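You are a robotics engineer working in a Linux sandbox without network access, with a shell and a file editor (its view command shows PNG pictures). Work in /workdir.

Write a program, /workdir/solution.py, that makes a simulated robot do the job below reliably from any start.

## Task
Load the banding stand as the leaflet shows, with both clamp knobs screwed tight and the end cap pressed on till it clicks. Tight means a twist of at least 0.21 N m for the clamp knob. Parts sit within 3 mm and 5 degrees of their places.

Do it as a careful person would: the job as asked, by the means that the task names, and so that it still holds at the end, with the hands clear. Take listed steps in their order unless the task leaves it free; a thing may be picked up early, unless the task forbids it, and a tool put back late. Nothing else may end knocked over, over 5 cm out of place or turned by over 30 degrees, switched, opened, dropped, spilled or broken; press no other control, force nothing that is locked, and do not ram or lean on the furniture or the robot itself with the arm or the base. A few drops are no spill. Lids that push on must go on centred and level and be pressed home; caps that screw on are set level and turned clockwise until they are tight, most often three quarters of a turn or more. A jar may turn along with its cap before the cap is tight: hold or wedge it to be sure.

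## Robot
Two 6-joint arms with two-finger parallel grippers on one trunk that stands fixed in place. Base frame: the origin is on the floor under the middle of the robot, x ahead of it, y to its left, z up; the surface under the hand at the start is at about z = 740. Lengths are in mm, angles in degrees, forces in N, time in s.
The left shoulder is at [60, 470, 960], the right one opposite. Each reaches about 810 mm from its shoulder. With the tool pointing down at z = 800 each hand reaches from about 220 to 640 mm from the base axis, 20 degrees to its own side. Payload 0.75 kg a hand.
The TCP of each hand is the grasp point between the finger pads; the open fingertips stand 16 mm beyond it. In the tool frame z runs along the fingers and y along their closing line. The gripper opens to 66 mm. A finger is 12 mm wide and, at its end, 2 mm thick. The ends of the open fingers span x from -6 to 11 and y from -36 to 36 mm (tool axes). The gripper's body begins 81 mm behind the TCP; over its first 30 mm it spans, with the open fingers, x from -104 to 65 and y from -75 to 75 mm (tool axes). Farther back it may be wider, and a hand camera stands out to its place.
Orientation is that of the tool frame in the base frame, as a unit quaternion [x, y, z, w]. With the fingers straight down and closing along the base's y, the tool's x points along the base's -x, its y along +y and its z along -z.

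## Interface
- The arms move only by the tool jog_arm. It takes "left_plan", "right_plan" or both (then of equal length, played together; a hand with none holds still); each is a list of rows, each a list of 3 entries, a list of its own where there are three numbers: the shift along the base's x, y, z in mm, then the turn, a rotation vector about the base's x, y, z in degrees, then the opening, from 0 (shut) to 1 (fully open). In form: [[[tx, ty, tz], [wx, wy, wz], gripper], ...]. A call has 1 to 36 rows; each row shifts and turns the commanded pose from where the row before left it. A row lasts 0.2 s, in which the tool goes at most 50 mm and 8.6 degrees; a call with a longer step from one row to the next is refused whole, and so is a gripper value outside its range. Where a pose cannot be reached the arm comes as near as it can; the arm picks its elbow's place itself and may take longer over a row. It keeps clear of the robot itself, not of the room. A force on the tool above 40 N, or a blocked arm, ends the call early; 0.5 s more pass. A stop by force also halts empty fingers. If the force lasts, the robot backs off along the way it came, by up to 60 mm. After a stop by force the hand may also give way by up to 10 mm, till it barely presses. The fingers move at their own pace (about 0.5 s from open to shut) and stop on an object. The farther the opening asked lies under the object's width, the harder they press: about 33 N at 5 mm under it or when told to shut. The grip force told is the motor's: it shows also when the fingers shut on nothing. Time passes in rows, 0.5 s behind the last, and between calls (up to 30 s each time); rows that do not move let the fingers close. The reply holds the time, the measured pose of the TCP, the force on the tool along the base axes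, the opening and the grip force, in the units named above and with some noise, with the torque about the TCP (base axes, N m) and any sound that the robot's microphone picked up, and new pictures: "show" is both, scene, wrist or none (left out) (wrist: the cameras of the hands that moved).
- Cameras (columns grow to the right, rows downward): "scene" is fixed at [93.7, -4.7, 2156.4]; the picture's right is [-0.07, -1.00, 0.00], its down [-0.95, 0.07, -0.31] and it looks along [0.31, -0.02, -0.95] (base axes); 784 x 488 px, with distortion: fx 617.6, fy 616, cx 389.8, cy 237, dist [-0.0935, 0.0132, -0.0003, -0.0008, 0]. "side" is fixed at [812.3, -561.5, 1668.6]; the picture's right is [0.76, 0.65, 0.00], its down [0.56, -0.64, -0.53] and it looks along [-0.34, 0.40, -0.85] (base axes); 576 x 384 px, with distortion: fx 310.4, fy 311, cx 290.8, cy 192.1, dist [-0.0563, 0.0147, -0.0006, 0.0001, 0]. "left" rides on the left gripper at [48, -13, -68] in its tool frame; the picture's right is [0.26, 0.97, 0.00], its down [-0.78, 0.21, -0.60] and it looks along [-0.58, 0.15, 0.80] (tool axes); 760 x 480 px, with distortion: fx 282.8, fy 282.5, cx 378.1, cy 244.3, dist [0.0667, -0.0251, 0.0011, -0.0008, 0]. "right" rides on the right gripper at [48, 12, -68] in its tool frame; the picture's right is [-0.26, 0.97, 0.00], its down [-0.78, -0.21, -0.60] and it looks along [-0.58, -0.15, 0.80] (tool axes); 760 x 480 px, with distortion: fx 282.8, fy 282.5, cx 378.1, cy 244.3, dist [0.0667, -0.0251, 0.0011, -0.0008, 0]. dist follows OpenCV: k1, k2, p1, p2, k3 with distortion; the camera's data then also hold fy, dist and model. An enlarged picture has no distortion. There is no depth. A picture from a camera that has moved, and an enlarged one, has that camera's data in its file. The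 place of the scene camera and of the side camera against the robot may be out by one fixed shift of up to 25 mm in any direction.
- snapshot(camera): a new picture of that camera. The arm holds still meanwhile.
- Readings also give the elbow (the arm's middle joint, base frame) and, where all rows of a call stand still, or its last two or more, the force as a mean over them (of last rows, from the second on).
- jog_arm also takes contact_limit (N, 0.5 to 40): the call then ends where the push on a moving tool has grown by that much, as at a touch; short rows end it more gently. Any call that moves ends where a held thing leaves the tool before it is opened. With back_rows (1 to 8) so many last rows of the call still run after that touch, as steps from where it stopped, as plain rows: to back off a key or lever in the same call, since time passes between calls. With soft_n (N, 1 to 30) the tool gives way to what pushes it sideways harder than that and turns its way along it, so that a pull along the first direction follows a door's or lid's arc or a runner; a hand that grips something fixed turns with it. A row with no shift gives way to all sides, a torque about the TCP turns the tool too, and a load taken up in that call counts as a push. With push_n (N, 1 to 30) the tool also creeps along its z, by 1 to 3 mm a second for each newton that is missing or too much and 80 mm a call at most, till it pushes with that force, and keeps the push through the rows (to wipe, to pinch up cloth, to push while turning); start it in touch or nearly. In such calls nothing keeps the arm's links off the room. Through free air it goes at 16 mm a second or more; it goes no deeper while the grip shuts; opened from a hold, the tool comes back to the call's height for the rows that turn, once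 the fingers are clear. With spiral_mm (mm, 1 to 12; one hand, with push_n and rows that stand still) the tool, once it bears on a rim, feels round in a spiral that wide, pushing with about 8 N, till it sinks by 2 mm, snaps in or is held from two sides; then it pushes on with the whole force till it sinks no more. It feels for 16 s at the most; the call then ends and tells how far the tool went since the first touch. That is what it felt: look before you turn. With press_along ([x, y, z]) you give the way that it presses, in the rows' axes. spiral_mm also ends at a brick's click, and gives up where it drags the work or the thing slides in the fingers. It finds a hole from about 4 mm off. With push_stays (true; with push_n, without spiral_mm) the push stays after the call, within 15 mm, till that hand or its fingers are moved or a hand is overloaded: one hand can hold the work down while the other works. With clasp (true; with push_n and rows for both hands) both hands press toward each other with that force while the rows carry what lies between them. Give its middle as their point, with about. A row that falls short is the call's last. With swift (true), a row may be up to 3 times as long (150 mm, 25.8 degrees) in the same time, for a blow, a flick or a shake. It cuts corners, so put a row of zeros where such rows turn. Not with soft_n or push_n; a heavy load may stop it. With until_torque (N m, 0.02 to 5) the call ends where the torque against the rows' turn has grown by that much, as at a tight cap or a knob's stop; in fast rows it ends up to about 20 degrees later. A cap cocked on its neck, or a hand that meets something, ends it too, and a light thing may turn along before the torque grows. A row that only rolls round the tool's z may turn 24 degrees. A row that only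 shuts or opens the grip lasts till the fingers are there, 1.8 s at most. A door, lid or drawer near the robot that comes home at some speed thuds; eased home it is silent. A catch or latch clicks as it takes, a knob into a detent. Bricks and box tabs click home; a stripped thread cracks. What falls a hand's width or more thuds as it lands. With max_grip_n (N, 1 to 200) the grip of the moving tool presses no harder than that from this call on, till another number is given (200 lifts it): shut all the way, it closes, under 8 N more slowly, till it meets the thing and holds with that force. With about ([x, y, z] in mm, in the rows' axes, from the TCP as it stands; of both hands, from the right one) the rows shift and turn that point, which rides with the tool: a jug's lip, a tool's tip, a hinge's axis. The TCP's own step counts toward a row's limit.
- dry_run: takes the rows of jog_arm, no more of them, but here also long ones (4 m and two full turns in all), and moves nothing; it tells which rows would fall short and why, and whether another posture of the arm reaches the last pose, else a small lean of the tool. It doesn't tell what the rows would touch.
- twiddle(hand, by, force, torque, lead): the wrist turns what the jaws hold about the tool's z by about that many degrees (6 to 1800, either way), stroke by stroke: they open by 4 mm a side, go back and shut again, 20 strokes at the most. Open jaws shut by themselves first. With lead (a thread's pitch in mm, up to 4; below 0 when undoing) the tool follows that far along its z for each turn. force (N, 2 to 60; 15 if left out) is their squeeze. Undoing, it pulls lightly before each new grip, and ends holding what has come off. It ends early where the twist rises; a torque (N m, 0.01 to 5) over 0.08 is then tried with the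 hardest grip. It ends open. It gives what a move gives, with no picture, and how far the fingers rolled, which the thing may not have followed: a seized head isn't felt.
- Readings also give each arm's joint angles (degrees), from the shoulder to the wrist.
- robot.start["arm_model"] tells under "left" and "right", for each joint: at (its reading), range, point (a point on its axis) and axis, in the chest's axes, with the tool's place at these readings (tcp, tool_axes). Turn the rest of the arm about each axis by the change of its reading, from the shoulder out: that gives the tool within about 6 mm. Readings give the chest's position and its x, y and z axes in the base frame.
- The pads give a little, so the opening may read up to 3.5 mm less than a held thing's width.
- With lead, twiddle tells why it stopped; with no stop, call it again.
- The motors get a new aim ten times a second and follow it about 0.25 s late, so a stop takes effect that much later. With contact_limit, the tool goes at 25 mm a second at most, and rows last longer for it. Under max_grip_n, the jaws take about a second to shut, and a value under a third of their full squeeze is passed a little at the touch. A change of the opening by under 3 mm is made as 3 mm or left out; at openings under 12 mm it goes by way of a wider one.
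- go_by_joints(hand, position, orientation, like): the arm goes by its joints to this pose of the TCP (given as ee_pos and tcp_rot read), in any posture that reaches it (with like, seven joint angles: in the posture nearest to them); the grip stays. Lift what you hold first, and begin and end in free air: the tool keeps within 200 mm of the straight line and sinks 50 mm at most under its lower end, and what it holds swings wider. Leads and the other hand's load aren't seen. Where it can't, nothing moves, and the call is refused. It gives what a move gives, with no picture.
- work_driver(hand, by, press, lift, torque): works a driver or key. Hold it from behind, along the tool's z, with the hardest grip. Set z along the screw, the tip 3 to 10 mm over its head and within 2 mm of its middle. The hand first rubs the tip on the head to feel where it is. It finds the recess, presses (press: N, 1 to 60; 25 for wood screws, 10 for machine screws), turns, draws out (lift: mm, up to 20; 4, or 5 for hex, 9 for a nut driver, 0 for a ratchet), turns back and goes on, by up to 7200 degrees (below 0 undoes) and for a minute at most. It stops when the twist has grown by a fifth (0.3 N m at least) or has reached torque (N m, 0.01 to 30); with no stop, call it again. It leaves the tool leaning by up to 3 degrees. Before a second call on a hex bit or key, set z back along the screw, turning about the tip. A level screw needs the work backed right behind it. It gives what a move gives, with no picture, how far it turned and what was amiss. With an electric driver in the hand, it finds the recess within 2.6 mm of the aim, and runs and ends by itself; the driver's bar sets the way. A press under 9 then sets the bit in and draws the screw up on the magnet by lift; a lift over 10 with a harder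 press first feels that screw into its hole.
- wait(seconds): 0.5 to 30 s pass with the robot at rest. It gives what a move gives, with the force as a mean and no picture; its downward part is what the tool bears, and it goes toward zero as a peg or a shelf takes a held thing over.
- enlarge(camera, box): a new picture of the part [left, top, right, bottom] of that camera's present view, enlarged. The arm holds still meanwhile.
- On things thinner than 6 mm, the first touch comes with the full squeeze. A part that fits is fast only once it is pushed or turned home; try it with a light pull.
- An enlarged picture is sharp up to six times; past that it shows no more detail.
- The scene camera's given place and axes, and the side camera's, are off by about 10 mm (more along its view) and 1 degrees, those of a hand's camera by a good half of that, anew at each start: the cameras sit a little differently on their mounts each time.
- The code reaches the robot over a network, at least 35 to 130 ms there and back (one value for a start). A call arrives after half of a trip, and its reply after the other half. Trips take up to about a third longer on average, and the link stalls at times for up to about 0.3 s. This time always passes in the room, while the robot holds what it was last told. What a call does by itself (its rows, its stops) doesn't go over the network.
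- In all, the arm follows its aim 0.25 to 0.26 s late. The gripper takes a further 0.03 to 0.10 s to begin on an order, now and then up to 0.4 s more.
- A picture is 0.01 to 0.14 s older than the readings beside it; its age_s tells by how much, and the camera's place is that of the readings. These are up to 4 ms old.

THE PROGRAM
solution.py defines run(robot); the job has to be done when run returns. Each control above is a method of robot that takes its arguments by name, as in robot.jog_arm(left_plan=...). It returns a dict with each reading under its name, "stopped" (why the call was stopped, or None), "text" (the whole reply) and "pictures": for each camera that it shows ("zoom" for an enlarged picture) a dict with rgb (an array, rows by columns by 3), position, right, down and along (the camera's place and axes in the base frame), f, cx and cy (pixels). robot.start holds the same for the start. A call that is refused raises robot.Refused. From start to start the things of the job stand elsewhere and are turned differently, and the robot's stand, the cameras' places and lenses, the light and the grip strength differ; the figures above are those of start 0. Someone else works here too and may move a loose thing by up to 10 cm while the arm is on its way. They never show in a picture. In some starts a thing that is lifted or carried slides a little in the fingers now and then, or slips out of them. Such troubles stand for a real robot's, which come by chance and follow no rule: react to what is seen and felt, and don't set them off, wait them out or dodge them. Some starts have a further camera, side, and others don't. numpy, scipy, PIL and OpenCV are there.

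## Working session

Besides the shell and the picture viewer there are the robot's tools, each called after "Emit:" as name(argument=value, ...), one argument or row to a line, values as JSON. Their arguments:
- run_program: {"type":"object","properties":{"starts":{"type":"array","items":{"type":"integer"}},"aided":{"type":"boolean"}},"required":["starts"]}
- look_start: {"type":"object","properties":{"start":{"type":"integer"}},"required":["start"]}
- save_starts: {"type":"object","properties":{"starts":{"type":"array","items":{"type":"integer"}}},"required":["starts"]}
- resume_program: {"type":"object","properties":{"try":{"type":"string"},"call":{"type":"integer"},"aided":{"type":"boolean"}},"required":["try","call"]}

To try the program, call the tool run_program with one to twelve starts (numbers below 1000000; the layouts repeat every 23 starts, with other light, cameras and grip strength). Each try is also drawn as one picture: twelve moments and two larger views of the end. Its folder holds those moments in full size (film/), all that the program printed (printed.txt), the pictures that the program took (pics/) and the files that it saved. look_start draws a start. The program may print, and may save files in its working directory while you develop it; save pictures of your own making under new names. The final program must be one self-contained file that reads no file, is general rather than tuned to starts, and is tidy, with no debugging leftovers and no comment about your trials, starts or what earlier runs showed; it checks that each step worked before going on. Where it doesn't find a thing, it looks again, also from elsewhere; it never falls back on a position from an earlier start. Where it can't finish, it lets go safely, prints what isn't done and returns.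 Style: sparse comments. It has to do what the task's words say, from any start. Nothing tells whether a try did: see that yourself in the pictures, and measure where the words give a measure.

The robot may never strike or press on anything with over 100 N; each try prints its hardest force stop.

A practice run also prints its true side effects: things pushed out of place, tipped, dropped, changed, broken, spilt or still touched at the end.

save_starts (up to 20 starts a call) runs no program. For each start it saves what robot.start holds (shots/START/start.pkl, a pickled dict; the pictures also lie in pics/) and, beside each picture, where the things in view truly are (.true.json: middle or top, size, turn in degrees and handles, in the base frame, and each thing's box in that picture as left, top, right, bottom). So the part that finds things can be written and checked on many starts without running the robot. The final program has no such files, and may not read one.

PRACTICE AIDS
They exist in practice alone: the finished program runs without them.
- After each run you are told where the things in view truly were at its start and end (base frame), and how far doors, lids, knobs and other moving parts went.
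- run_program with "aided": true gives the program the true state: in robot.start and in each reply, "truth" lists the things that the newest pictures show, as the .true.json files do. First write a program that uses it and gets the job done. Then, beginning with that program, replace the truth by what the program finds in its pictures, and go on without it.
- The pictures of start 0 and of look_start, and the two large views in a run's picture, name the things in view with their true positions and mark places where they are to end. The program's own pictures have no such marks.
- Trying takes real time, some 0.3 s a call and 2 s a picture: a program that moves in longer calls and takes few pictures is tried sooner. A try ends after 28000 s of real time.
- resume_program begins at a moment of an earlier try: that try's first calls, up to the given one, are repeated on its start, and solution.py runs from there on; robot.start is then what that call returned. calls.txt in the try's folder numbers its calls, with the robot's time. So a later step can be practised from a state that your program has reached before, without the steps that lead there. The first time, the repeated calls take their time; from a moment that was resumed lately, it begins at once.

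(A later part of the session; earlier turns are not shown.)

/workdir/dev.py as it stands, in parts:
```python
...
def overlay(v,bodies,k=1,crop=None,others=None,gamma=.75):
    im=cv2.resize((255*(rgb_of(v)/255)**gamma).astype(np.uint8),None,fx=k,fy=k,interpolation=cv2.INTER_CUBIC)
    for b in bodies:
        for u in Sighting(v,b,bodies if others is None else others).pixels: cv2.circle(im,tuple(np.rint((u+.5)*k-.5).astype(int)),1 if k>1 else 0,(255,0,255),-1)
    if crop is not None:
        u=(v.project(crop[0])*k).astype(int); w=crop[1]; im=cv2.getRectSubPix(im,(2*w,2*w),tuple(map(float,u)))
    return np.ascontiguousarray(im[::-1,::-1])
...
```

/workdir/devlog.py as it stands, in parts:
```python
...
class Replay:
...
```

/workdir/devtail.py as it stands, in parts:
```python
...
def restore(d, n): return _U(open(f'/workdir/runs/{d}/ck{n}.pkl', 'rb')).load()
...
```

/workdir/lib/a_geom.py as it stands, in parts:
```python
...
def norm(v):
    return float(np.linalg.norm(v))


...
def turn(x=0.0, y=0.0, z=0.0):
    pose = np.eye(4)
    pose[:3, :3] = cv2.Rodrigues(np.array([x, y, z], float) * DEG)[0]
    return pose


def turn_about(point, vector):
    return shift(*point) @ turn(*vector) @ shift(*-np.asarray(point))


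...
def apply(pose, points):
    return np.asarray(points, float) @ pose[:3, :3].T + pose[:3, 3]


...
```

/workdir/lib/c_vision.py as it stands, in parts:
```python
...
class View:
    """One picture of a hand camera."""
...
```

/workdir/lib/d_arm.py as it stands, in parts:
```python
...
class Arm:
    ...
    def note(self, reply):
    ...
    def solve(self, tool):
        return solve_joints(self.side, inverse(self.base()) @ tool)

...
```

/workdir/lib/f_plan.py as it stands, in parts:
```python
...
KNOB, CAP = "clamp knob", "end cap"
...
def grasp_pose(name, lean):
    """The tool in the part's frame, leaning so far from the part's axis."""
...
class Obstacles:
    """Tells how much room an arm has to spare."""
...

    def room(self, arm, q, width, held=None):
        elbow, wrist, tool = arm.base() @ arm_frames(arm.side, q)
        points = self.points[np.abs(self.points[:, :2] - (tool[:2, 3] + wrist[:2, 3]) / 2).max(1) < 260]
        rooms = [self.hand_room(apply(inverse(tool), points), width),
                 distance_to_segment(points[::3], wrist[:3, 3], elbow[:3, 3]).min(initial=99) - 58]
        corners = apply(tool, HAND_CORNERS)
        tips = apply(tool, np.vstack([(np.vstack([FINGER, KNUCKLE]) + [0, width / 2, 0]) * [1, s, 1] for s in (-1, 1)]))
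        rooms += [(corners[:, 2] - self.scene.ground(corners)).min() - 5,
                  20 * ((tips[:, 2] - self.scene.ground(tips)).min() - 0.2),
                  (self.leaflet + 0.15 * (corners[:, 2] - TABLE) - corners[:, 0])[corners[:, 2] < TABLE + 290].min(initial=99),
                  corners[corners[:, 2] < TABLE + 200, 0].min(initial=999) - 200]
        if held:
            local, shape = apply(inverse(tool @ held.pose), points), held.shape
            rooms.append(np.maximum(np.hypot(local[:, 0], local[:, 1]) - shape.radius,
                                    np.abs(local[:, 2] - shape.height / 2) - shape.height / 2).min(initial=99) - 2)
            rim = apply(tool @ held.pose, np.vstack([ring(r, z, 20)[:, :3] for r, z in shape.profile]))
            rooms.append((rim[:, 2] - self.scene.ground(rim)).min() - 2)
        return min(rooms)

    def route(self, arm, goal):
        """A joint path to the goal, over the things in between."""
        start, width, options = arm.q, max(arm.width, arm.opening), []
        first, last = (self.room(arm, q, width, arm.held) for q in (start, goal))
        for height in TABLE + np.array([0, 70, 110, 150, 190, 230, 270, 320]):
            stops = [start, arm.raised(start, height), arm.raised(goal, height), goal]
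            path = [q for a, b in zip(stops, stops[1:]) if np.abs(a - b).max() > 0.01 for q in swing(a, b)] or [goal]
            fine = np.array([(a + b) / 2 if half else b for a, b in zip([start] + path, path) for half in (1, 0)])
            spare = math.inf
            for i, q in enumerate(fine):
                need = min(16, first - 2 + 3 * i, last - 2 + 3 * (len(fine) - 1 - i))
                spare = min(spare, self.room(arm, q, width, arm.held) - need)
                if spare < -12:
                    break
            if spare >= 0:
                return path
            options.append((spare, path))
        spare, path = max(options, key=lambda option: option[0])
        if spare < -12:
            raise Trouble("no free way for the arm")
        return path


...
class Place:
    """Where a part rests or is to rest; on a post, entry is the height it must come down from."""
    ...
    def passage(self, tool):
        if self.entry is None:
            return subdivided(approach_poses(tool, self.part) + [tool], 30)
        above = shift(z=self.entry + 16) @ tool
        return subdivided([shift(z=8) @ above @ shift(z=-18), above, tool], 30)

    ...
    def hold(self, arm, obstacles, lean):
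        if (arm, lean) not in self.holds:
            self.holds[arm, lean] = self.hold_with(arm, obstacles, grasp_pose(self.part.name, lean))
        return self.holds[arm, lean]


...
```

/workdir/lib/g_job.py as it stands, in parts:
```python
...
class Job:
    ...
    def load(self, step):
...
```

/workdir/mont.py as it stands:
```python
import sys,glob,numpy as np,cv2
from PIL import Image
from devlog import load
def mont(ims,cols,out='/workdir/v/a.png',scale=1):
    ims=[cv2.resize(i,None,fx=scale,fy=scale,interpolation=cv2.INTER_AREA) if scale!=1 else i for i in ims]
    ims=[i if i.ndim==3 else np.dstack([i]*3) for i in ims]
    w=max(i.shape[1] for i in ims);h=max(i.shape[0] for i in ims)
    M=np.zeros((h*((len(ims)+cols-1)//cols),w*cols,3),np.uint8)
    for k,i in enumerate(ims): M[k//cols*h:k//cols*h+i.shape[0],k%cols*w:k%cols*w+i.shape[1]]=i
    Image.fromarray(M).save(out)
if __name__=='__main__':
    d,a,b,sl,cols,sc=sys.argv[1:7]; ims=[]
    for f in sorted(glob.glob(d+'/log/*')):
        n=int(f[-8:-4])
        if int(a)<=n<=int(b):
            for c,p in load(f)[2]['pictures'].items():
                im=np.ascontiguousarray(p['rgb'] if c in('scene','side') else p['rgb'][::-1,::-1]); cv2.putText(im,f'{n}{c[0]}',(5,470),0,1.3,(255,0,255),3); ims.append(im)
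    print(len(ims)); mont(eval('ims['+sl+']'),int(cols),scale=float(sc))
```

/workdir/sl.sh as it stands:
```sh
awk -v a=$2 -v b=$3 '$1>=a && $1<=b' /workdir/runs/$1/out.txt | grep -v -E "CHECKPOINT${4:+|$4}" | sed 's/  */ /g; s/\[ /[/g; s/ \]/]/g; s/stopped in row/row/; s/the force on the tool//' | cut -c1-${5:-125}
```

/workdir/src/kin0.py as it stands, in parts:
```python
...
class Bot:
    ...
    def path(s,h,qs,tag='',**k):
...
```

```bash
cd /workdir && cat > tt.py <<'E'
import sys,glob,pickle
d,a,b=sys.argv[1],int(sys.argv[2]),int(sys.argv[3]); last=None
for f in sorted(glob.glob(f'/workdir/runs/{d}/log/*.pkl')):
    n=int(f[-8:-4])
    if a<=n<=b:
        e=pickle.load(open(f,'rb'))[2]
        T=[(t['name'][:6],[int(c) for c in t['centre']],t.get('tilt')) for t in e.get('truth',[]) if any(w in t['name'] for w in sys.argv[4:])]
        if T and T!=last: print(n,*T,end=' | '); last=T
print()
E
python tt.py 019_start5 0 540 cap; python tt.py 019_start3 330 600 cap;  bash sl.sh 019_start5 380 440 "confirm  |home|lower|viewp|tip" 100; python mont.py runs/019_start5 382 410 : 4 0.45
```

```text
0 ('end ca', [665, -507, 755], 0) | 404 ('end ca', [666, -507, 756], 1) | 405 ('end ca', [665, -507, 786], 2) | 407 ('end ca', [392, -218, 777], 91) | 409 ('end ca', [390, -216, 758], 84) | 410 ('end ca', [392, -215, 750], 85) | 412 ('end ca', [393, -214, 749], 88) | 419 ('end ca', [394, -212, 750], 85) | 420 ('end ca', [394, -212, 780], 85) | 422 ('end ca', [542, -120, 901], 179) | 425 ('end ca', [556, -130, 871], 180) | 426 ('end ca', [555, -130, 871], 180) | 427 ('end ca', [555, -130, 870], 180) | 428 ('end ca', [554, -129, 870], 180) | 429 ('end ca', [556, -129, 870], 180) | 430 ('end ca', [556, -128, 890], 180) | 431 ('end ca', [540, -122, 900], 180) | 432 ('end ca', [540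, -122, 899], 180) | 434 ('end ca', [555, -129, 870], 180) | 435 ('end ca', [557, -129, 870], 179) | 436 ('end ca', [556, -129, 889], 179) | 437 ('end ca', [540, -121, 901], 180) | 440 ('end ca', [556, -130, 870], 180) | 441 ('end ca', [555, -130, 870], 180) | 442 ('end ca', [556, -129, 870], 180) | 443 ('end ca', [557, -129, 889], 179) | 444 ('end ca', [540, -124, 901], 180) | 446 ('end ca', [540, -124, 901], 179) | 447 ('end ca', [555, -129, 870], 180) | 448 ('end ca', [555, -128, 870], 180) | 449 ('end ca', [554, -129, 870], 180) | 450 ('end ca', [555, -128, 870], 180) | 451 ('end ca', [556, -127, 890], 179) | 452 ('end ca', [539, -124, 901], 180) | 455 ('end ca', [555, -129, 870], 180) | 457 ('end ca', [556, -128, 870], 179) | 458 ('end ca', [556, -128, 889], 179) | 459 ('end ca', [539, -122, 900], 180) | 462 ('end ca', [555, -130, 870], 180) | 464 ('end ca', [555, -129, 870], 180) | 465 ('end ca', [555, -129, 870], 179) | 466 ('end ca', [556, -128, 889], 179) | 467 ('end ca', [541, -121, 900], 180) | 469 ('end ca', [541, -122, 900], 180) | 470 ('end ca', [555, -129, 870], 180) | 471 ('end ca', [556, -128, 870], 179) | 472 ('end ca', [555, -128, 920], 180) | 473 ('end ca', [327, -90, 792], 180) | 474 ('end ca', [326, -90, 771], 180) | 475 ('end ca', [325, -91, 751], 179) | 476 ('end ca', [327, -89, 748], 180) | 477 ('end ca', [327, -89, 747], 180) | 478 ('end ca', [327, -89, 748], 180) | 479 ('end ca', [327, -89, 747], 180) | 499 ('end ca', [327, -89, 748], 180) | 500 ('end ca', [327, -89, 779], 179) | 502 ('end ca', [395, -220, 777], 89) | 504 ('end ca', [394, -217, 757], 90) | 505 ('end ca', [394, -217, 749], 91) | 507 ('end ca', [393, -217, 749], 88) | 514 ('end ca', [394, -216, 749], 88) | 515 ('end ca', [394, -216, 780], 88) | 517 ('end ca', [541, -121, 906], 1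) | 520 ('end ca', [556, -130, 873], 0) | 521 ('end ca', [555, -130, 874], 0) | 522 ('end ca', [555, -130, 872], 0) | 523 ('end ca', [554, -129, 872], 0) | 524 ('end ca', [554, -129, 869], 0) | 525 ('end ca', [554, -129, 888], 0) | 526 ('end ca', [542, -121, 906], 0) | 529 ('end ca', [555, -130, 872], 0) | 530 ('end ca', [555, -129, 871], 0) | 531 ('end ca', [555, -129, 872], 0) | 532 ('end ca', [554, -129, 869], 0) | 533 ('end ca', [554, -129, 867], 2) | 534 ('end ca', [554, -129, 864], 2) | 535 ('end ca', [553, -129, 863], 1) | 536 ('end ca', [553, -129, 862], 2) | 538 ('end ca', [554, -129, 862], 0) | 
330 ('end ca', [577, -331, 755], 0) | 344 ('end ca', [577, -332, 756], 0) | 345 ('end ca', [575, -333, 786], 0) | 347 ('end ca', [540, -47, 910], 0) | 348 ('end ca', [540, -48, 910], 0) | 350 ('end ca', [551, -44, 874], 0) | 351 ('end ca', [552, -43, 873], 0) | 352 ('end ca', [551, -42, 873], 0) | 353 ('end ca', [551, -42, 869], 4) | 354 ('end ca', [551, -42, 864], 5) | 355 ('end ca', [551, -42, 863], 5) | 356 ('end ca', [551, -43, 863], 5) | 357 ('end ca', [550, -43, 863], 1) | 358 ('end ca', [550, -43, 863], 3) | 359 ('end ca', [550, -43, 863], 8) | 361 ('end ca', [550, -43, 863], 9) | 362 ('end ca', [550, -43, 864], 10) | 363 ('end ca', [550, -43, 864], 11) | 364 ('end ca', [550, -44, 864], 12) | 365 ('end ca', [549, -44, 865], 14) | 366 ('end ca', [550, -44, 865], 14) | 367 ('end ca', [550, -43, 863], 0) | 375 ('end ca', [551, -42, 863], 0) | 376 ('end ca', [552, -42, 887], 0) | 377 ('end ca', [552, -42, 888], 0) | 378 ('end ca', [542, -49, 908], 0) | 381 ('end ca', [552, -43, 873], 0) | 382 ('end ca', [551, -42, 870], 1) | 383 ('end ca', [551, -42, 864], 1) | 384 ('end ca', [551, -42, 863], 0) | 385 ('end ca', [551, -43, 863], 1) | 386 ('end ca', [550, -43, 863], 0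) | 387 ('end ca', [550, -43, 863], 6) | 388 ('end ca', [550, -43, 863], 9) | 390 ('end ca', [550, -43, 863], 10) | 391 ('end ca', [550, -43, 863], 0) | 392 ('end ca', [551, -43, 864], 0) | 393 ('end ca', [551, -43, 863], 0) | 401 ('end ca', [550, -43, 863], 1) | 402 ('end ca', [551, -43, 885], 0) | 404 ('end ca', [545, -49, 908], 1) | 407 ('end ca', [551, -41, 873], 0) | 408 ('end ca', [552, -41, 874], 0) | 409 ('end ca', [551, -42, 873], 0) | 410 ('end ca', [550, -43, 866], 0) | 411 ('end ca', [550, -43, 863], 0) | 412 ('end ca', [551, -43, 863], 0) | 413 ('end ca', [550, -43, 863], 0) | 414 ('end ca', [550, -43, 863], 1) | 415 ('end ca', [550, -43, 863], 2) | 416 ('end ca', [550, -43, 863], 3) | 418 ('end ca', [550, -43, 864], 5) | 419 ('end ca', [550, -44, 864], 10) | 420 ('end ca', [549, -44, 865], 13) | 421 ('end ca', [549, -44, 865], 15) | 423 ('end ca', [551, -43, 863], 0) | 432 ('end ca', [550, -43, 887], 0) | 434 ('end ca', [545, -50, 910], 1) | 437 ('end ca', [551, -42, 873], 0) | 438 ('end ca', [551, -42, 869], 2) | 439 ('end ca', [552, -42, 869], 5) | 440 ('end ca', [552, -43, 889], 5) | 441 ('end ca', [543, -50, 910], 5) | 444 ('end ca', [551, -43, 872], 0) | 445 ('end ca', [551, -43, 869], 1) | 446 ('end ca', [552, -42, 869], 4) | 447 ('end ca', [553, -41, 890], 4) | 448 ('end ca', [542, -50, 908], 4) | 451 ('end ca', [542, -50, 928], 4) | 452 ('end ca', [543, -52, 907], 0) | 453 ('end ca', [543, -52, 908], 0) | 455 ('end ca', [552, -42, 873], 1) | 456 ('end ca', [551, -42, 869], 1) | 457 ('end ca', [551, -42, 869], 3) | 458 ('end ca', [551, -41, 889], 4) | 459 ('end ca', [543, -52, 907], 4) | 461 ('end ca', [543, -52, 906], 4) | 462 ('end ca', [550, -43, 874], 1) | 463 ('end ca', [551, -42, 873], 1) | 464 ('end ca', [551, -42, 870], 1) | 465 ('end ca', [551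, -42, 869], 4) | 466 ('end ca', [550, -43, 888], 3) | 467 ('end ca', [542, -52, 906], 4) | 470 ('end ca', [551, -43, 873], 0) | 471 ('end ca', [551, -42, 869], 0) | 472 ('end ca', [552, -42, 869], 7) | 473 ('end ca', [553, -41, 888], 8) | 474 ('end ca', [536, -43, 907], 8) | 476 ('end ca', [536, -44, 906], 8) | 477 ('end ca', [552, -43, 873], 1) | 478 ('end ca', [551, -43, 869], 1) | 480 ('end ca', [551, -42, 920], 2) | 481 ('end ca', [318, -96, 778], 59) | 482 ('end ca', [320, -94, 759], 59) | 483 ('end ca', [320, -93, 751], 59) | 484 ('end ca', [322, -92, 753], 59) | 485 ('end ca', [333, -78, 749], 158) | 486 ('end ca', [332, -75, 747], 180) | 505 ('end ca', [332, -75, 748], 180) | 506 ('end ca', [331, -76, 778], 179) | 508 ('end ca', [390, -219, 776], 89) | 510 ('end ca', [390, -218, 758], 91) | 511 ('end ca', [390, -217, 750], 91) | 513 ('end ca', [393, -214, 749], 90) | 521 ('end ca', [394, -213, 749], 90) | 522 ('end ca', [393, -213, 780], 90) | 524 ('end ca', [537, -49, 907], 1) | 527 ('end ca', [551, -43, 873], 0) | 528 ('end ca', [551, -43, 866], 0) | 529 ('end ca', [551, -43, 863], 0) | 530 ('end ca', [550, -43, 863], 0) | 531 ('end ca', [550, -43, 863], 2) | 532 ('end ca', [550, -43, 863], 4) | 533 ('end ca', [550, -43, 863], 8) | 534 ('end ca', [550, -44, 863], 10) | 535 ('end ca', [550, -44, 863], 11) | 536 ('end ca', [550, -44, 864], 12) | 537 ('end ca', [550, -44, 865], 15) | 538 ('end ca', [550, -43, 863], 0) | 553 ('end ca', [551, -43, 863], 0) | 554 ('end ca', [550, -43, 884], 0) | 556 ('end ca', [543, -50, 908], 0) | 558 ('end ca', [543, -51, 908], 0) | 559 ('end ca', [551, -43, 874], 0) | 560 ('end ca', [551, -43, 869], 0) | 561 ('end ca', [551, -43, 890], 0) | 562 ('end ca', [543, -49, 910], 0) | 563 ('end ca', [543, -50, 910], 0) | 565 ('end ca', [552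, -43, 873], 0) | 566 ('end ca', [551, -42, 872], 0) | 567 ('end ca', [552, -43, 873], 0) | 568 ('end ca', [552, -45, 873], 0) | 569 ('end ca', [550, -44, 874], 0) | 570 ('end ca', [550, -43, 867], 0) | 571 ('end ca', [551, -43, 865], 0) | 572 ('end ca', [550, -43, 863], 0) | 574 ('end ca', [550, -43, 863], 1) | 575 ('end ca', [550, -44, 863], 8) | 576 ('end ca', [550, -44, 863], 10) | 577 ('end ca', [549, -44, 863], 11) | 578 ('end ca', [552, -43, 866], 12) | 579 ('end ca', [552, -43, 866], 10) | 580 ('end ca', [612, 32, 764], 65) | 581 ('end ca', [681, 120, 749], 143) | 
382 confirm blue hub 0.92 [-1.6 1.5 -6.7] [-0.4 0.5 100.6]
382 seated [0.9 -0.4 -0.4] 0.2
382 plan end cap right 12.3 [390. -220. 749.] tilt 89 (2.6, 23, [4, 63, 45, -25, 69, 62]) (0.4, 20, 
385 confirm end cap 0.31 [-1.3 0.2 0.] [0.5 0.4 0.1]
385 TROUBLE the end cap is not where it was
392 LOOK_FOR end cap 230 3 0.79 (array([658.4, -513.7, 752.4]), 176)
398 LOOK_FOR end cap 130 3 0.65 (array([658. , -513.2, 755.1]), 180)
398 plan end cap right 15.3 [390. -220. 749.] tilt 180 (3.1, 49, [-19, 61, 59, 57, 62, -109]) (2.4, 
400 confirm end cap 0.89 [0.1 -0.3 -1.5] [0.8 -0.5 0.]
402 confirm end cap 0.8 [0.2 0.4 -0.5] [-0.5 0.3 -0.]
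403 close_in [0.5 -0.9 1.4] [-4. 0.8 2.9]
404 width 16.8 18
406 confirm end cap 0.58 [-0.4 -0.1 0.2] [-0.5 1. 0.6]
408 confirm end cap 0.58 [-0.2 -0.1 1.8] [-0.3 6.2 0.4]
408 REFIT 1.7855074169036083
413 plan end cap right 7.8 direct tilt 90 (2.8, 41, [18, 41, 102, 49, 58, 43]) (3.0, 49, [49, 50, 61
415 confirm end cap 0.67 [1.9 0.2 -0.1] [1.7 0.9 -0.1]
417 confirm end cap 0.67 [-0. 0. -0.1] [0.5 0.3 -0.4]
418 close_in [1.4 -0.1 1.1] [-3.4 -1. 1.7]
419 width 16.2 18
421 confirm end cap 0.52 [1.7 -0.3 -0.9] [0.8 2.6 -1.]
423 confirm end cap 0.64 [-0.1 -0.1 0.1] [0.3 -0.4 -0.3]
429 entry [1.6 0.6 3.4]
432 confirm end cap 0.64 [0. 0. -0.1] [-0.1 0.4 0.1]
435 entry [1.9 0.4 3.7]
438 confirm end cap 0.64 [-0. 0. -0.] [-0.1 -0. 0.1]
12
```

View /workdir/v/a.png

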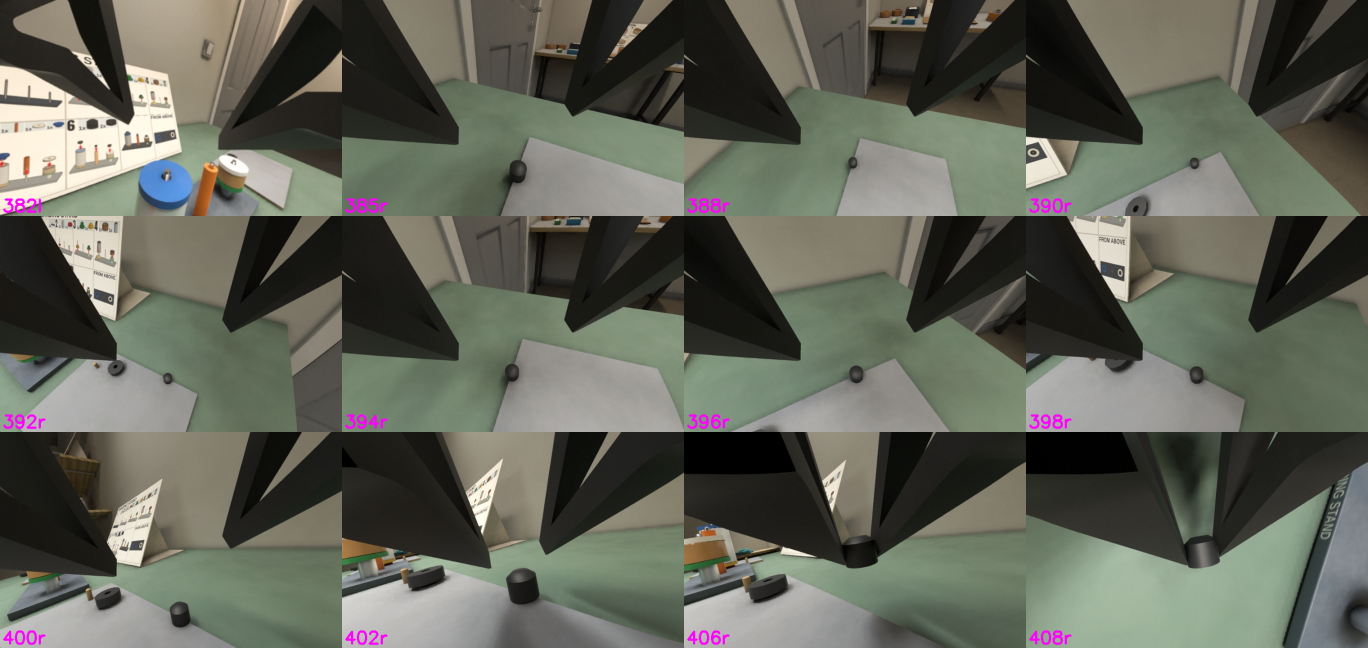

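```bash
cd /workdir && cat > cases.py <<'E'
from dev import *
import dev
def state(d,n):
    """job as of the last checkpoint before call n"""
    dev._R=Replay('runs/'+d)
    ck=max(k for k in (int(os.path.basename(f)[2:-4]) for f in glob.glob(f'runs/{d}/ck*.pkl')) if k<=max(n,70))
    return restore(d,ck)[0]
def view_at(job,d,n):
    nm,k,e=load(f'runs/{d}/log/{n:04d}.pkl'); arm=job.arms[k['camera']=='right']
    for m in range(n,0,-1):
        r=pickle.load(open(f'runs/{d}/log/{m:04d}.pkl','rb'))[2]
        if 'left_width' in r: arm.note(r); break
    return View(arm,list(e['pictures'].values())[0])
def looks(d,a,b): return [n for n in range(a,b+1) if pickle.load(open(f'runs/{d}/log/{n:04d}.pkl','rb'))[0]=='snapshot']
E
python - <<'E'
from cases import *
ims=[]
for d,n,p in [('019_start5',385,(658,-513,755)),('019_start5',396,(658,-513,755)),('019_start5',400,(658,-513,755)),('019_start5',402,(658,-513,755)),('019_start5',491,(326,-89,748)),('019_start5',497,(326,-89,748)),('019_start5',415,(392,-219,749)),('019_start5',417,(392,-219,749)),('019_start3',339,None),('019_start3',341,None)]:
    job=state(d,n); n=looks(d,n-1,n+1)[0]; v=view_at(job,d,n)
    if p is None: p=[b for b in job.scene.parts if b.name==CAP][0].middle
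    k=norm(np.array(p)-v.pose[:3,3])/34
    ims.append(overlay(v,[],k,(np.array(p,float),130),gamma=.55))
mont(ims,5)
E
```

```text
(no output)
```

View /workdir/v/a.png

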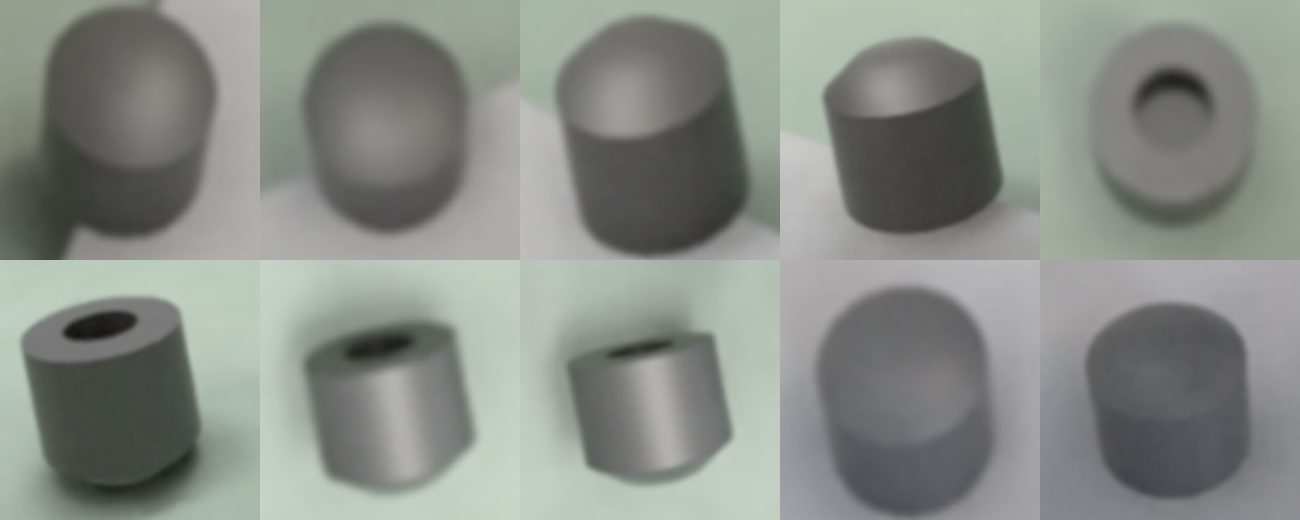

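```bash
cd /workdir && bash sl.sh 019_start2 583 596 "confirm  |home|lower|viewp|tip" 100; echo; bash sl.sh 019_start6 396 410 "home|lower|viewp" 100; echo;  bash sl.sh 019_start1 868 899 "home|lower|viewp|confirm  " 100 | uniq | tail -22; echo; bash sl.sh 019_start0 92 103 "home|viewp|confirm  " 100;  echo; bash sl.sh 019_start3 139 148 "home|viewp|confirm  " 150; echo; bash sl.sh 019_start6 118 127 "home|viewp|confirm  " 150; echo; bash sl.sh 019_start5 249 253 "home|viewp|confirm  " 150;
```

```text
584 confirm clamp knob 0.76 [-0.2 0. 0.3] [0.2 -0. -0.1]
587 entry [0.7 0. -1.2]
588 started [-0.2 -0.6 -1.6] [-7.5 2.9 2.4] [0.3 0.1 -84.2]
590 TROUBLE a pose is out of reach
591 seated [-0.1 -0.6 6.] 0.3
593 confirm clamp knob 0.77 [0.5 1.8 -0.5] [-0.2 0. -0.]
593 stroke left 25 150 0 5.7 [([549.0, 30.0, 813.0], -86.0)]
594 close_in [-1. 0.2 -2.4] [6. -6.6 0.4]
595 close_in [0.4 -0.5 1.5] [4.2 -4.9 0.7]
596 width 29.7 31.4

397 confirm clamp knob 0.77 [0.6 -0.1 0.] [0. -0.1 -0.]
397 confirm 0.73 [-0.1 1.2 0.3] [-0. 0. -0.2]
398 confirm tip 0.64 [-0.2 -0.4 0.] [0. -0. 0.]
402 entry [0.3 1.1 -0.6]
403 started [2. 0. -1.3] [-4.3 -4.1 4.4] [0.3 0.4 -115.2]
405 TROUBLE a pose is out of reach
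406 seated [1.8 -0.5 6.2] 0.4
409 confirm 0.8 [-1.4 -0. 0.1] [0. 0. 0.]
409 confirm clamp knob 0.14 [-0. 0.3 1.8] [-0. 0.2 0.]
409 TROUBLE the clamp knob is not where it was let go

875 twist 24.0 0.01 0.04 29.8
876 twist 32.0 0.07 0.08 29.4
877 twist 40.0 0.02 0.04 29.4
878 twist 48.0 0.06 0.1 29.1
879 twist 56.0 -0.05 0.01 29.1
880 twist 64.0 -0.04 0.0 29.1
881 twist 72.0 -0.03 0.02 28.8
882 twist 80.0 -0.03 0.05 28.8
883 twist 88.0 0.02 0.09 28.8
884 twist 96.0 0.04 0.12 28.8
885 twist 104.0 0.03 0.08 28.8
886 twist 112.0 -0.0 0.04 28.8
887 twist 120.0 -0.01 0.06 28.8
891 confirm clamp knob 0.78 [-0.1 -0.1 -0.8] [-0. 0. 0.]
891 stroke left 37 30 1800 -1.2 [([514.0, -26.0, 813.0], -94.0)]
892 close_in [-0.6 1.4 -1.] [0.1 0.9 1.4]
893 width 30.7 31.4
894 twist 8.0 0.04 0.14 30.7
895 twist 16.0 0.05 0.13 30.7
896 twist 24.0 0.15 0.22 30.7
897 twist 32.0 0.16 0.26 30.7
899 TROUBLE there is no room to turn the knob

92 width 41.8 44
94 confirm brake disc 0.88 [0.4 0.2 -0.5] [0.1 0.5 -0.1]
96 confirm brake disc 0.92 [-0.2 -0.1 0.3] [0.3 -0.5 -0.3]
97 confirm tip 0.67 [0.2 -0.1 0.1] [0. -0. 0.]
99 lower 0.0 [0.7 0.5 -0.8] [1.9 -2.2 0.2] 41.8
99 entry [0.3 0.2 -4.8]
100 lower 0 [0.7 0.2 -0.2] [0.9 -0.3 0.3] 41.8
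101 lower 0 [0. 0.2 -0.4] [0.3 -1.4 1.7] 41.8
102 STOP row 3 (left hand): the held thing left the tool; the commanded pose is now the measured o
102 TROUBLE the brake disc slipped out of the fingers

141 confirm green hub 0.87 [-0.2 -0.1 0.5] [-0.1 0.1 0.]
141 seated [-0.1 -0.6 0.6] 0.1
141 plan yellow hub right 6.0 [294. -60. 752.] tilt 0 (0.0, 10, [-4, 30, 107, -2, 33, 7]) (0.1, 10, [58, 36, 96, 8, 39, -38])
143 confirm yellow hub 0.9 [-0.1 0.3 0.3] [-0. -0. 0.]
145 confirm yellow hub 0.92 [0.1 -0. 0.2] [0. 0. -0.]
146 close_in [-0.5 0.4 -1.] [-0.2 -0.6 1.5]
147 width 34.9 36.6
148 STOP row 5 (right hand): the held thing left the tool; the commanded pose is now the measured 
148 TROUBLE the yellow hub slipped out of the fingers

119 confirm brake disc 0.96 [0.1 -0.7 -1.6] [-0.1 -0.2 49.4]
119 seated [0.1 -0.2 0.1] 0.0
119 plan green hub left 4.2 [326. 4. 756.] tilt 0 (0.1, 18, [-25, 29, 108, 17, 27, -39]) (0.0, 18, [-60, 41, 88, 0, 33, -1])
122 confirm green hub 0.83 [0.9 0.1 0.1] [-0. 0.1 -0.]
124 confirm green hub 0.85 [-0.4 0.2 0.5] [-0. 0.1 -0.]
125 close_in [-0.8 -1.2 0.6] [0.7 0.2 0.7]
126 width 35.4 36.6
127 STOP row 5 (left hand): the held thing left the tool; the commanded pose is now the measured o
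127 TROUBLE the green hub slipped out of the fingers

249 confirm guide roller 0.97 [0.5 0.6 -0.9] [0.2 0. 0.]
249 seated [1.1 0.4 -1.1] 0.4
249 plan keeper disc right 4.0 direct tilt 11 (0.7, 11, [-2, 27, 117, 1, 25, -2]) (1.3, 0, [26, 48, 58, 0, 75, -14])
251 confirm keeper disc 0.94 [0.2 0.5 0.4] [0. -0.3 0.]
253 confirm keeper disc 0.28 [-0.1 -0.1 0.1] [0.6 0.6 0.3]
253 TROUBLE the keeper disc is not where it was
```

```bash
cd /workdir && cat > tt.py <<'E'
import sys,glob,pickle,numpy as np
d,a,b=sys.argv[1],int(sys.argv[2]),int(sys.argv[3]); seen=set(); out=[]
for f in sorted(glob.glob(f'/workdir/runs/{d}/log/*.pkl')):
    n=int(f[-8:-4])
    if a<=n<=b:
        e=pickle.load(open(f,'rb'))[2]
        T={"%d,%d,%d/%s"%(*t['centre'],t.get('tilt')) for t in e.get('truth',[]) if any(w in t['name'] for w in sys.argv[4:])}
        if T-seen: out.append(f"{n}: "+' '.join(sorted(T-seen)))
        if T: seen=T
print(' | '.join(out[:40]), '...' if len(out)>40 else '')
E
python tt.py 019_start6 398 425 knob stand;  python tt.py 019_start6 780 900 knob;  bash sl.sh 019_start6 826 990 "home|lower|viewp|confirm  |twist|close_in|width|wind" 100 | uniq | head -30; python - <<'E'
from cases import *
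ims=[]
for d,n in [('019_start6',409),('019_start6',412),('019_start6',414),('019_start6',416),('019_start6',420),('019_start5',253)]:
    job=state(d,n); n=looks(d,n-1,n+1)[0]; v=view_at(job,d,n)
    ims.append(overlay(v,[b for b in job.scene.parts if b.name=='keeper disc'],1))
mont(ims,3,scale=0.62)
E
```

```text
398: 410,-197,883/0 521,-177,813/0 600,208,755/0 | 399: 421,-198,849/0 | 400: 420,-199,849/0 | 401: 421,-198,849/1 | 402: 421,-197,845/0 | 403: 428,-196,845/1 | 405: 432,-190,841/32 
780: 423,-199,837/0 616,-158,899/179 | 781: 616,-157,900/179 | 782: 618,-158,900/179 | 784: 617,-156,898/179 | 785: 616,-156,893/179 | 786: 615,-155,893/178 | 788: 612,-152,891/155 | 808: 612,-151,913/155 | 810: 612,-152,962/155 | 811: 327,-93,778/176 | 812: 326,-94,757/176 | 813: 328,-92,750/176 | 814: 328,-91,750/176 | 815: 328,-91,747/180 | 835: 329,-91,748/180 | 836: 329,-90,779/180 | 838: 610,-161,937/179 | 841: 617,-157,901/180 | 842: 619,-157,902/180 | 843: 618,-157,900/177 | 844: 617,-157,898/177 | 845: 618,-156,892/180 | 855: 618,-156,891/180 | 882: 619,-156,891/180 | 883: 618,-156,891/180 | 886: 619,-156,891/180 | 889: 618,-156,891/180 | 895: 618,-156,890/180 
829 LOOK_FOR clamp knob 130 3 0.76 (array([325.8, -90.6, 747.4]), 0)
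829 plan clamp knob right 4.6 direct tilt 0 (0.6, 25, [47, 35, 107, 43, 31, -89]) (2.0, 25, [29, 46,
831 confirm clamp knob 0.58 [0.1 -1.6 -0.5] [-0. -0. -0.]
833 confirm clamp knob 0.5 [0. 0. -0.8] [-0.1 -0. -0.]
837 confirm clamp knob 0.64 [-1.1 -0.1 3.1] [-0.8 1.2 0.4]
839 confirm clamp knob 0.67 [-0.3 -0.2 0.7] [0.5 -1.3 -0.2]
840 confirm tip 0.69 [0.4 0.3 0.1] [0. 0. 0.]
845 entry [0.4 0.2 -4.2]
846 started [0.3 -0.7 -4.] [-3.5 -2.9 0.5] [0.3 0.1 -40.1]
850 confirm clamp knob 0.72 [1. 0. -1.6] [-0.4 -0.1 110.2]
850 seated [1. -0. 1.9] 0.2
852 confirm clamp knob 0.66 [-1.1 1.4 0.5] [0.1 -0.1 0.]
852 stroke right 37 90 0 2.3 [([521.0, -178.0, 813.0], -168.0)]
859 confirm clamp knob 0.67 [-0. 0.1 -0.6] [0.4 -0. 0.]
859 stroke right 37 90 90 1.7 [([521.0, -178.0, 813.0], -168.0)]
866 confirm clamp knob 0.66 [0.1 0.4 -0.3] [-0. -0.1 -0.]
866 stroke right 37 90 180 1.4 [([521.0, -178.0, 813.0], -168.0)]
873 confirm clamp knob 0.67 [0. 0.3 -0.6] [0. -0.2 -0.]
873 stroke right 37 90 270 0.9 [([521.0, -178.0, 813.0], -168.0)]
891 confirm clamp knob 0.66 [0.1 0.2 -0.4] [0.1 0. 0.]
891 stroke right 37 90 360 0.5 [([521.0, -178.0, 813.0], -168.0)]
909 confirm clamp knob 0.66 [-0.1 0. -0.2] [0. -0.1 -0.]
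909 stroke right 37 90 450 0.2 [([521.0, -177.0, 813.0], -168.0)]
927 confirm clamp knob 0.66 [-0.2 -0.3 -0.2] [0. 0.2 0.]
927 stroke right 37 90 540 -0.0 [([521.0, -177.0, 813.0], -168.0)]
945 confirm clamp knob 0.66 [-0. 0.1 -0.4] [0. 0.1 0.]
945 stroke right 37 90 630 -0.3 [([521.0, -177.0, 813.0], -168.0)]
963 confirm clamp knob 0.63 [-0.1 0.1 -0.3] [-0. -0.2 -0.]
963 stroke right 37 90 720 -0.5 [([521.0, -177.0, 813.0], -168.0)]
981 confirm clamp knob 0.63 [0.1 -0.2 -0.2] [-0. -0. -0.]
```

View /workdir/v/a.png

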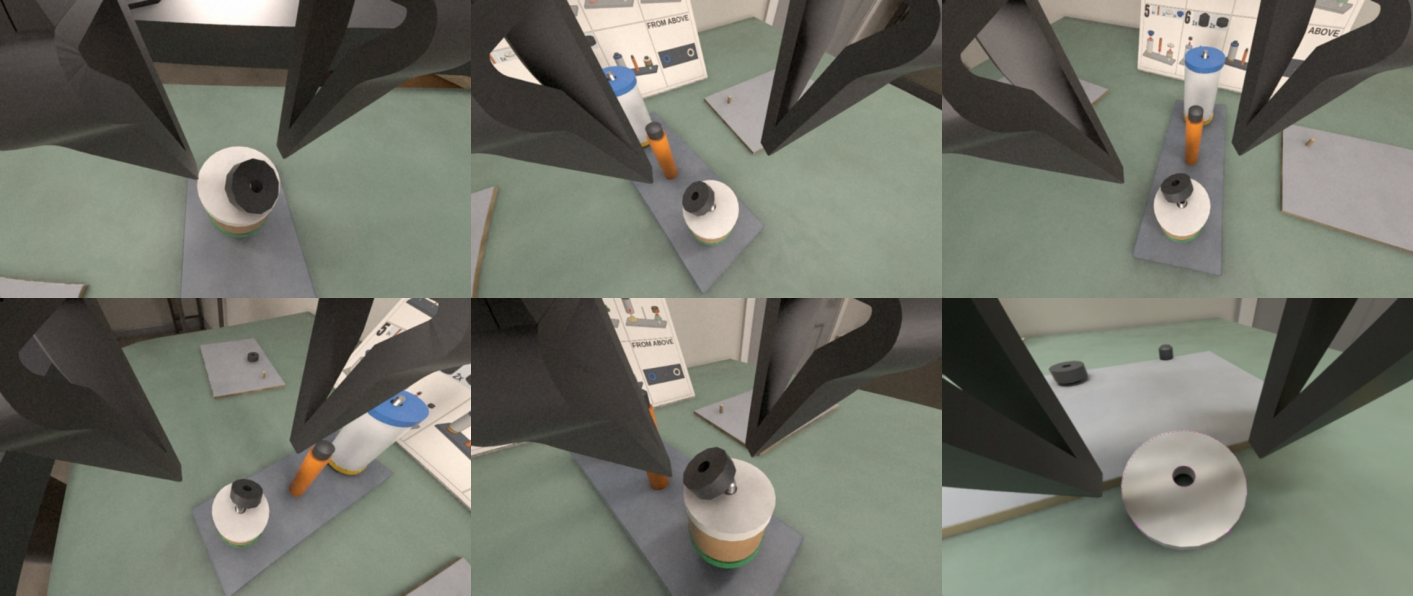

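```bash
cd /workdir && bash sl.sh 019_start6 716 780 "home|lower|viewp|confirm  |twist|close_in|width|wind|tip" 100 | head -20; python - <<'E'
from cases import *
ims=[]
for d,n,p in [('019_start6',825,(326,-90,748)),('019_start6',827,(326,-90,748)),('019_start6',831,(326,-90,748)),('019_start6',833,(326,-90,748)),('019_start6',837,0),('019_start6',390,None),('019_start6',392,None),('019_start6',395,0),('019_start5',390,None),('019_start2',579,0)]:
    job=state(d,n); n=looks(d,n-1,n+2)[0]; v=view_at(job,d,n)
    if p is None: p=min((b.middle for b in job.scene.parts if b.name==KNOB),key=lambda m:norm(m-v.pose[:3,3]))
    elif p==0: p=apply(v.tool,[3,0,12])
    k=norm(np.array(p)-v.pose[:3,3])/48
    ims.append(overlay(v,[],k,(np.array(p,float),130),gamma=.55))
mont(ims,5)
E
```

```text
717 confirm clamp knob 0.82 [0.8 -0.8 -1.] [-0.3 0.3 0.]
717 seated [-0.4 -0.5 -0.4] 0.4
723 LOOK_ON_POST 3 0.04 (array([-5.4, -2.2, -0.8]), 1)
767 REVISED []
767 plan clamp knob right 5.7 direct tilt 0 (1.6, 25, [47, 55, 60, -20, 81, 133]) (2.0, 25, [29, 47,
770 confirm clamp knob 0.51 [-0.7 1.3 -0.2] [0. 0. 0.]
772 confirm clamp knob 0.48 [-0.3 -0.2 -0.5] [0. 0. 0.]
776 confirm clamp knob 0.64 [-1.4 -0.2 3.4] [0. -0.6 -0.]
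778 confirm clamp knob 0.64 [-0.8 -0.2 1.1] [-0.2 -0.3 0.1]
```

View /workdir/v/a.png

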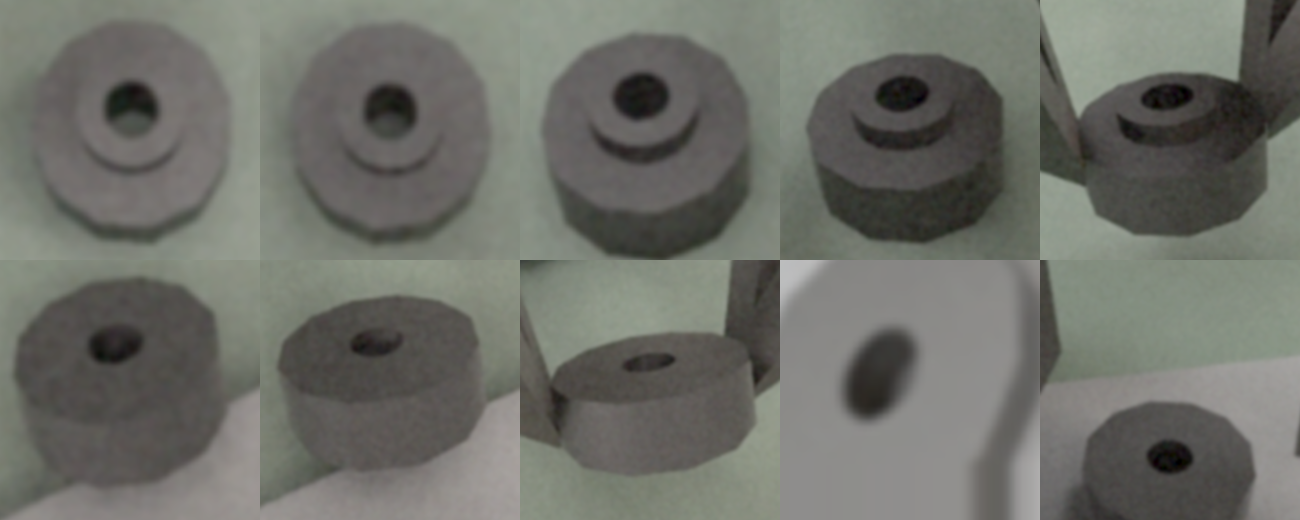

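```bash
cd /workdir && bash sl.sh 019_start8 50 80 "home" 150 | head; python tt.py 019_start8 0 3 sleeve;  python - <<'E'
from cases import *
job=state('019_start8',75); sc=job.scene
p=[b for b in sc.parts if b.name=='spacer sleeve'][0]; print(p.middle,p.pose[:3,2],[(b.name,b.middle) for b in sc.parts if norm(b.middle-p.middle)<120])
ob=Obstacles(sc,p); print(ob.leaflet)
pl=Place(p.name,p.pose); arm=job.arms[1]
for lean in (37,43,49,55,70,90,110,131,137,-37,-43,-49,-55):
    h=pl.hold(arm,ob,lean); print(lean,h and (round(h.cost,1),arm.solve(h.tool).round()),end='; ')
ims=[overlay(view_at(job,'019_start8',n),[p],1) for n in looks('019_start8',58,72)[-6:]]
mont(ims,3,scale=.6)
E
```

```text
57 survey ['clamp knob']
63 LOOK_FOR clamp knob 130 3 0.28 (array([626.3, -419.5, 756.1]), 90)
69 LOOK_FOR clamp knob 130 3 0.27 (array([627.2, -421.6, 755.4]), 92)
74 LOOK_FOR clamp knob 130 2 0.28 (array([710.6, 115.2, 756.1]), 81)
74 TROUBLE no way to grasp the spacer sleeve
75 TROUBLE no way to grasp the spacer sleeve
76 TROUBLE no way to grasp the spacer sleeve
0: 634,-409,750/90 
[ 625.82 -414.87  750.38] [ 1.   -0.02  0.07] [('clamp knob', array([ 539.98, -361.1 ,  755.44])), ('end cap', array([ 631.12, -371.94,  747.67])), ('spacer sleeve', array([ 625.82, -414.87,  750.38]))]
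676.1160847952175
37 None; 43 None; 49 None; 55 None; 70 None; 90 None; 110 None; 131 None; 137 None; -37 None; -43 None; -49 None; -55 None; 
```

View /workdir/v/a.png

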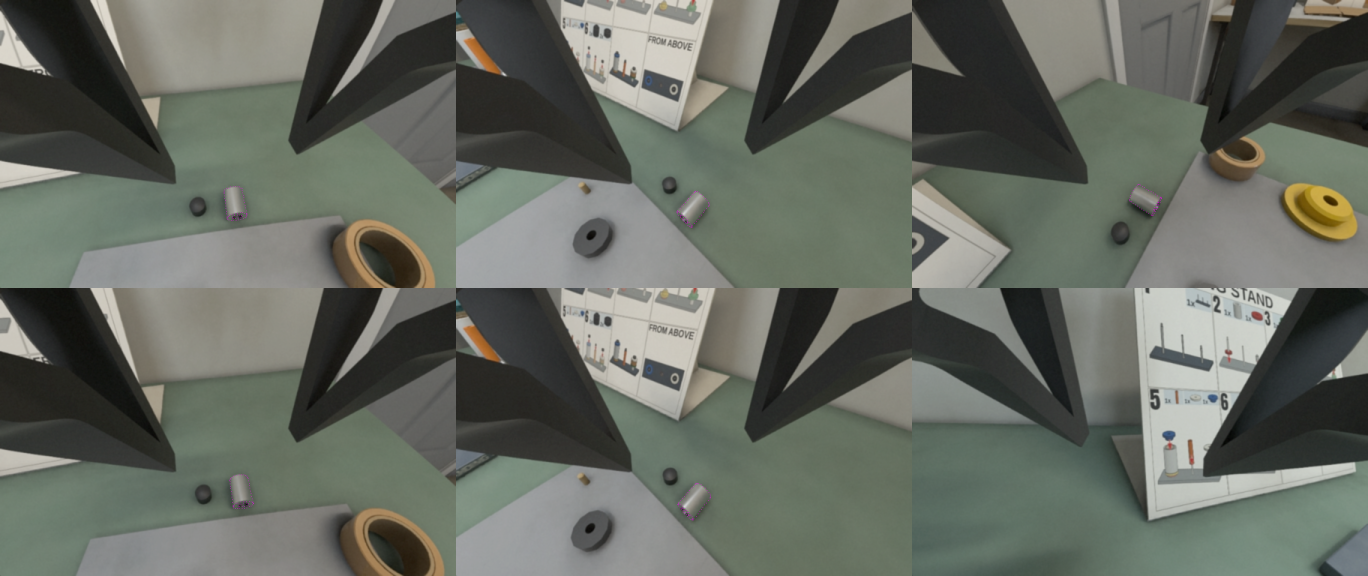

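```bash
cd /workdir && python - <<'E'
from cases import *
import inspect
job=state('019_start8',75); sc=job.scene
p=[b for b in sc.parts if b.name=='spacer sleeve'][0]
ob=Obstacles(sc,p); pl=Place(p.name,p.pose); arm=job.arms[1]
src=open('lib/f_plan.py').read(); i=src.index('    def room('); j=src.index('    def route(')
import textwrap; exec(textwrap.dedent(src[i:j]).replace('return min(rooms)','return np.array(rooms)'))
for lean in (37,43,49,55,70):
    g=grasp_pose(p.name,lean)
    tools=[p.pose@turn(z=y)@G for G in (g,turn_about(p.shape.middle,[180,0,0])@g) for y in range(0,360,10)]
    tool=min((t for t in tools if t[0,2]>0),key=lambda t:t[2,2])
    print(lean,tool[:3,2],tool[:3,3])
    for pose in pl.passage(tool)[::2]+[tool]:
        q=arm.solve(pose); print('   ',q if q is None else (q.round(),room(ob,arm,q,29).round(1)))
E
```

```text
37 [ 0.84 -0.02 -0.54] [ 616.   -414.68  750.64]
    (array([  10.,   29.,  122., -161.,   30.,  -10.]), array([  23.1,   41. ,   32.9, 1213.1,   99. ,  171.7]))
    (array([   9.,   36.,  115., -162.,   29.,  -10.]), array([  6.5,  41. ,   6.2, 840.7,  99. , 202.4]))
    (array([   9.,   45.,  107., -164.,   31.,   -8.]), array([ -3.4,  41. , -35.7,   1.1,  90.6, 224.5]))
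    (array([   9.,   45.,  107., -164.,   31.,   -8.]), array([ -3.4,  41. , -35.7,   1.1,  90.6, 224.5]))
43 [ 0.78 -0.02 -0.63] [ 616.31 -414.68  752.07]
    (array([  10.,   27.,  119., -153.,   18.,  -18.]), array([  26. ,   41. ,   54.2, 1319.9,   99. ,  184.6]))
    (array([   9.,   34.,  112., -156.,   19.,  -16.]), array([ 18.9,  41. ,  24.5, 885.3,  99. , 213.1]))
    (array([   8.,   44.,  105., -160.,   21.,  -13.]), array([  0.3,  41. , -19.5,   4.9,  81.3, 233.6]))
    (array([   8.,   44.,  105., -160.,   21.,  -13.]), array([  0.3,  41. , -19.5,   4.9,  81.3, 233.6]))
49 [ 0.71 -0.01 -0.71] [ 616.8  -414.69  753.65]
    (array([   9.,   25.,  115., -126.,    9.,  -47.]), array([  26. ,   41. ,   75.2, 1417.9,   99. ,  202.8]))
    (array([   8.,   33.,  108., -135.,    9.,  -38.]), array([ 26. ,  41. ,  42.6, 926.3,  97.1, 226.2]))
    (array([   8.,   42.,  102., -147.,   11.,  -26.]), array([  3. ,  41. ,  -3. ,  14.5,  71.6, 244.8]))
    (array([   8.,   42.,  102., -147.,   11.,  -26.]), array([  3. ,  41. ,  -3. ,  14.5,  71.6, 244.8]))
55 [ 0.63 -0.01 -0.78] [ 617.47 -414.71  755.33]
    (array([   8.,   25.,  109.,  -43.,    9., -130.]), array([  26. ,   41. ,   95.6, 1506.2,   99. ,  211.6]))
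    (array([   8.,   33.,  104.,  -53.,    7., -120.]), array([ 26. ,  41. ,  60.5, 963.2,  85.2, 234.7]))
    (array([  8.,  42.,  99., -84.,   5., -89.]), array([  6.1,  41. ,  13.7,  28.7,  61.6, 251.3]))
    (array([  8.,  42.,  99., -84.,   5., -89.]), array([  6.1,  41. ,  13.7,  28.7,  61.6, 251.3]))
70 [ 0.41 -0.01 -0.91] [ 616.52 -414.69  755.36]
    (array([   7.,   29.,   93.,   -6.,   34., -168.]), array([  26. ,   41. ,  142.6, 1678.2,   78.3,  240.5]))
    (array([   7.,   36.,   90.,   -6.,   30., -167.]), array([  26. ,   41. ,  102.5, 1035.1,   57.4,  255.4]))
    (array([   7.,   42.,   87.,   -7.,   27., -167.]), array([ 17.9,  41. ,  66.4, 314.1,  42.9, 264.5]))
    (array([   7.,   44.,   87.,   -7.,   25., -166.]), array([  7.8,  41. ,  50.4,  -5.4,  38.8, 266.1]))
```

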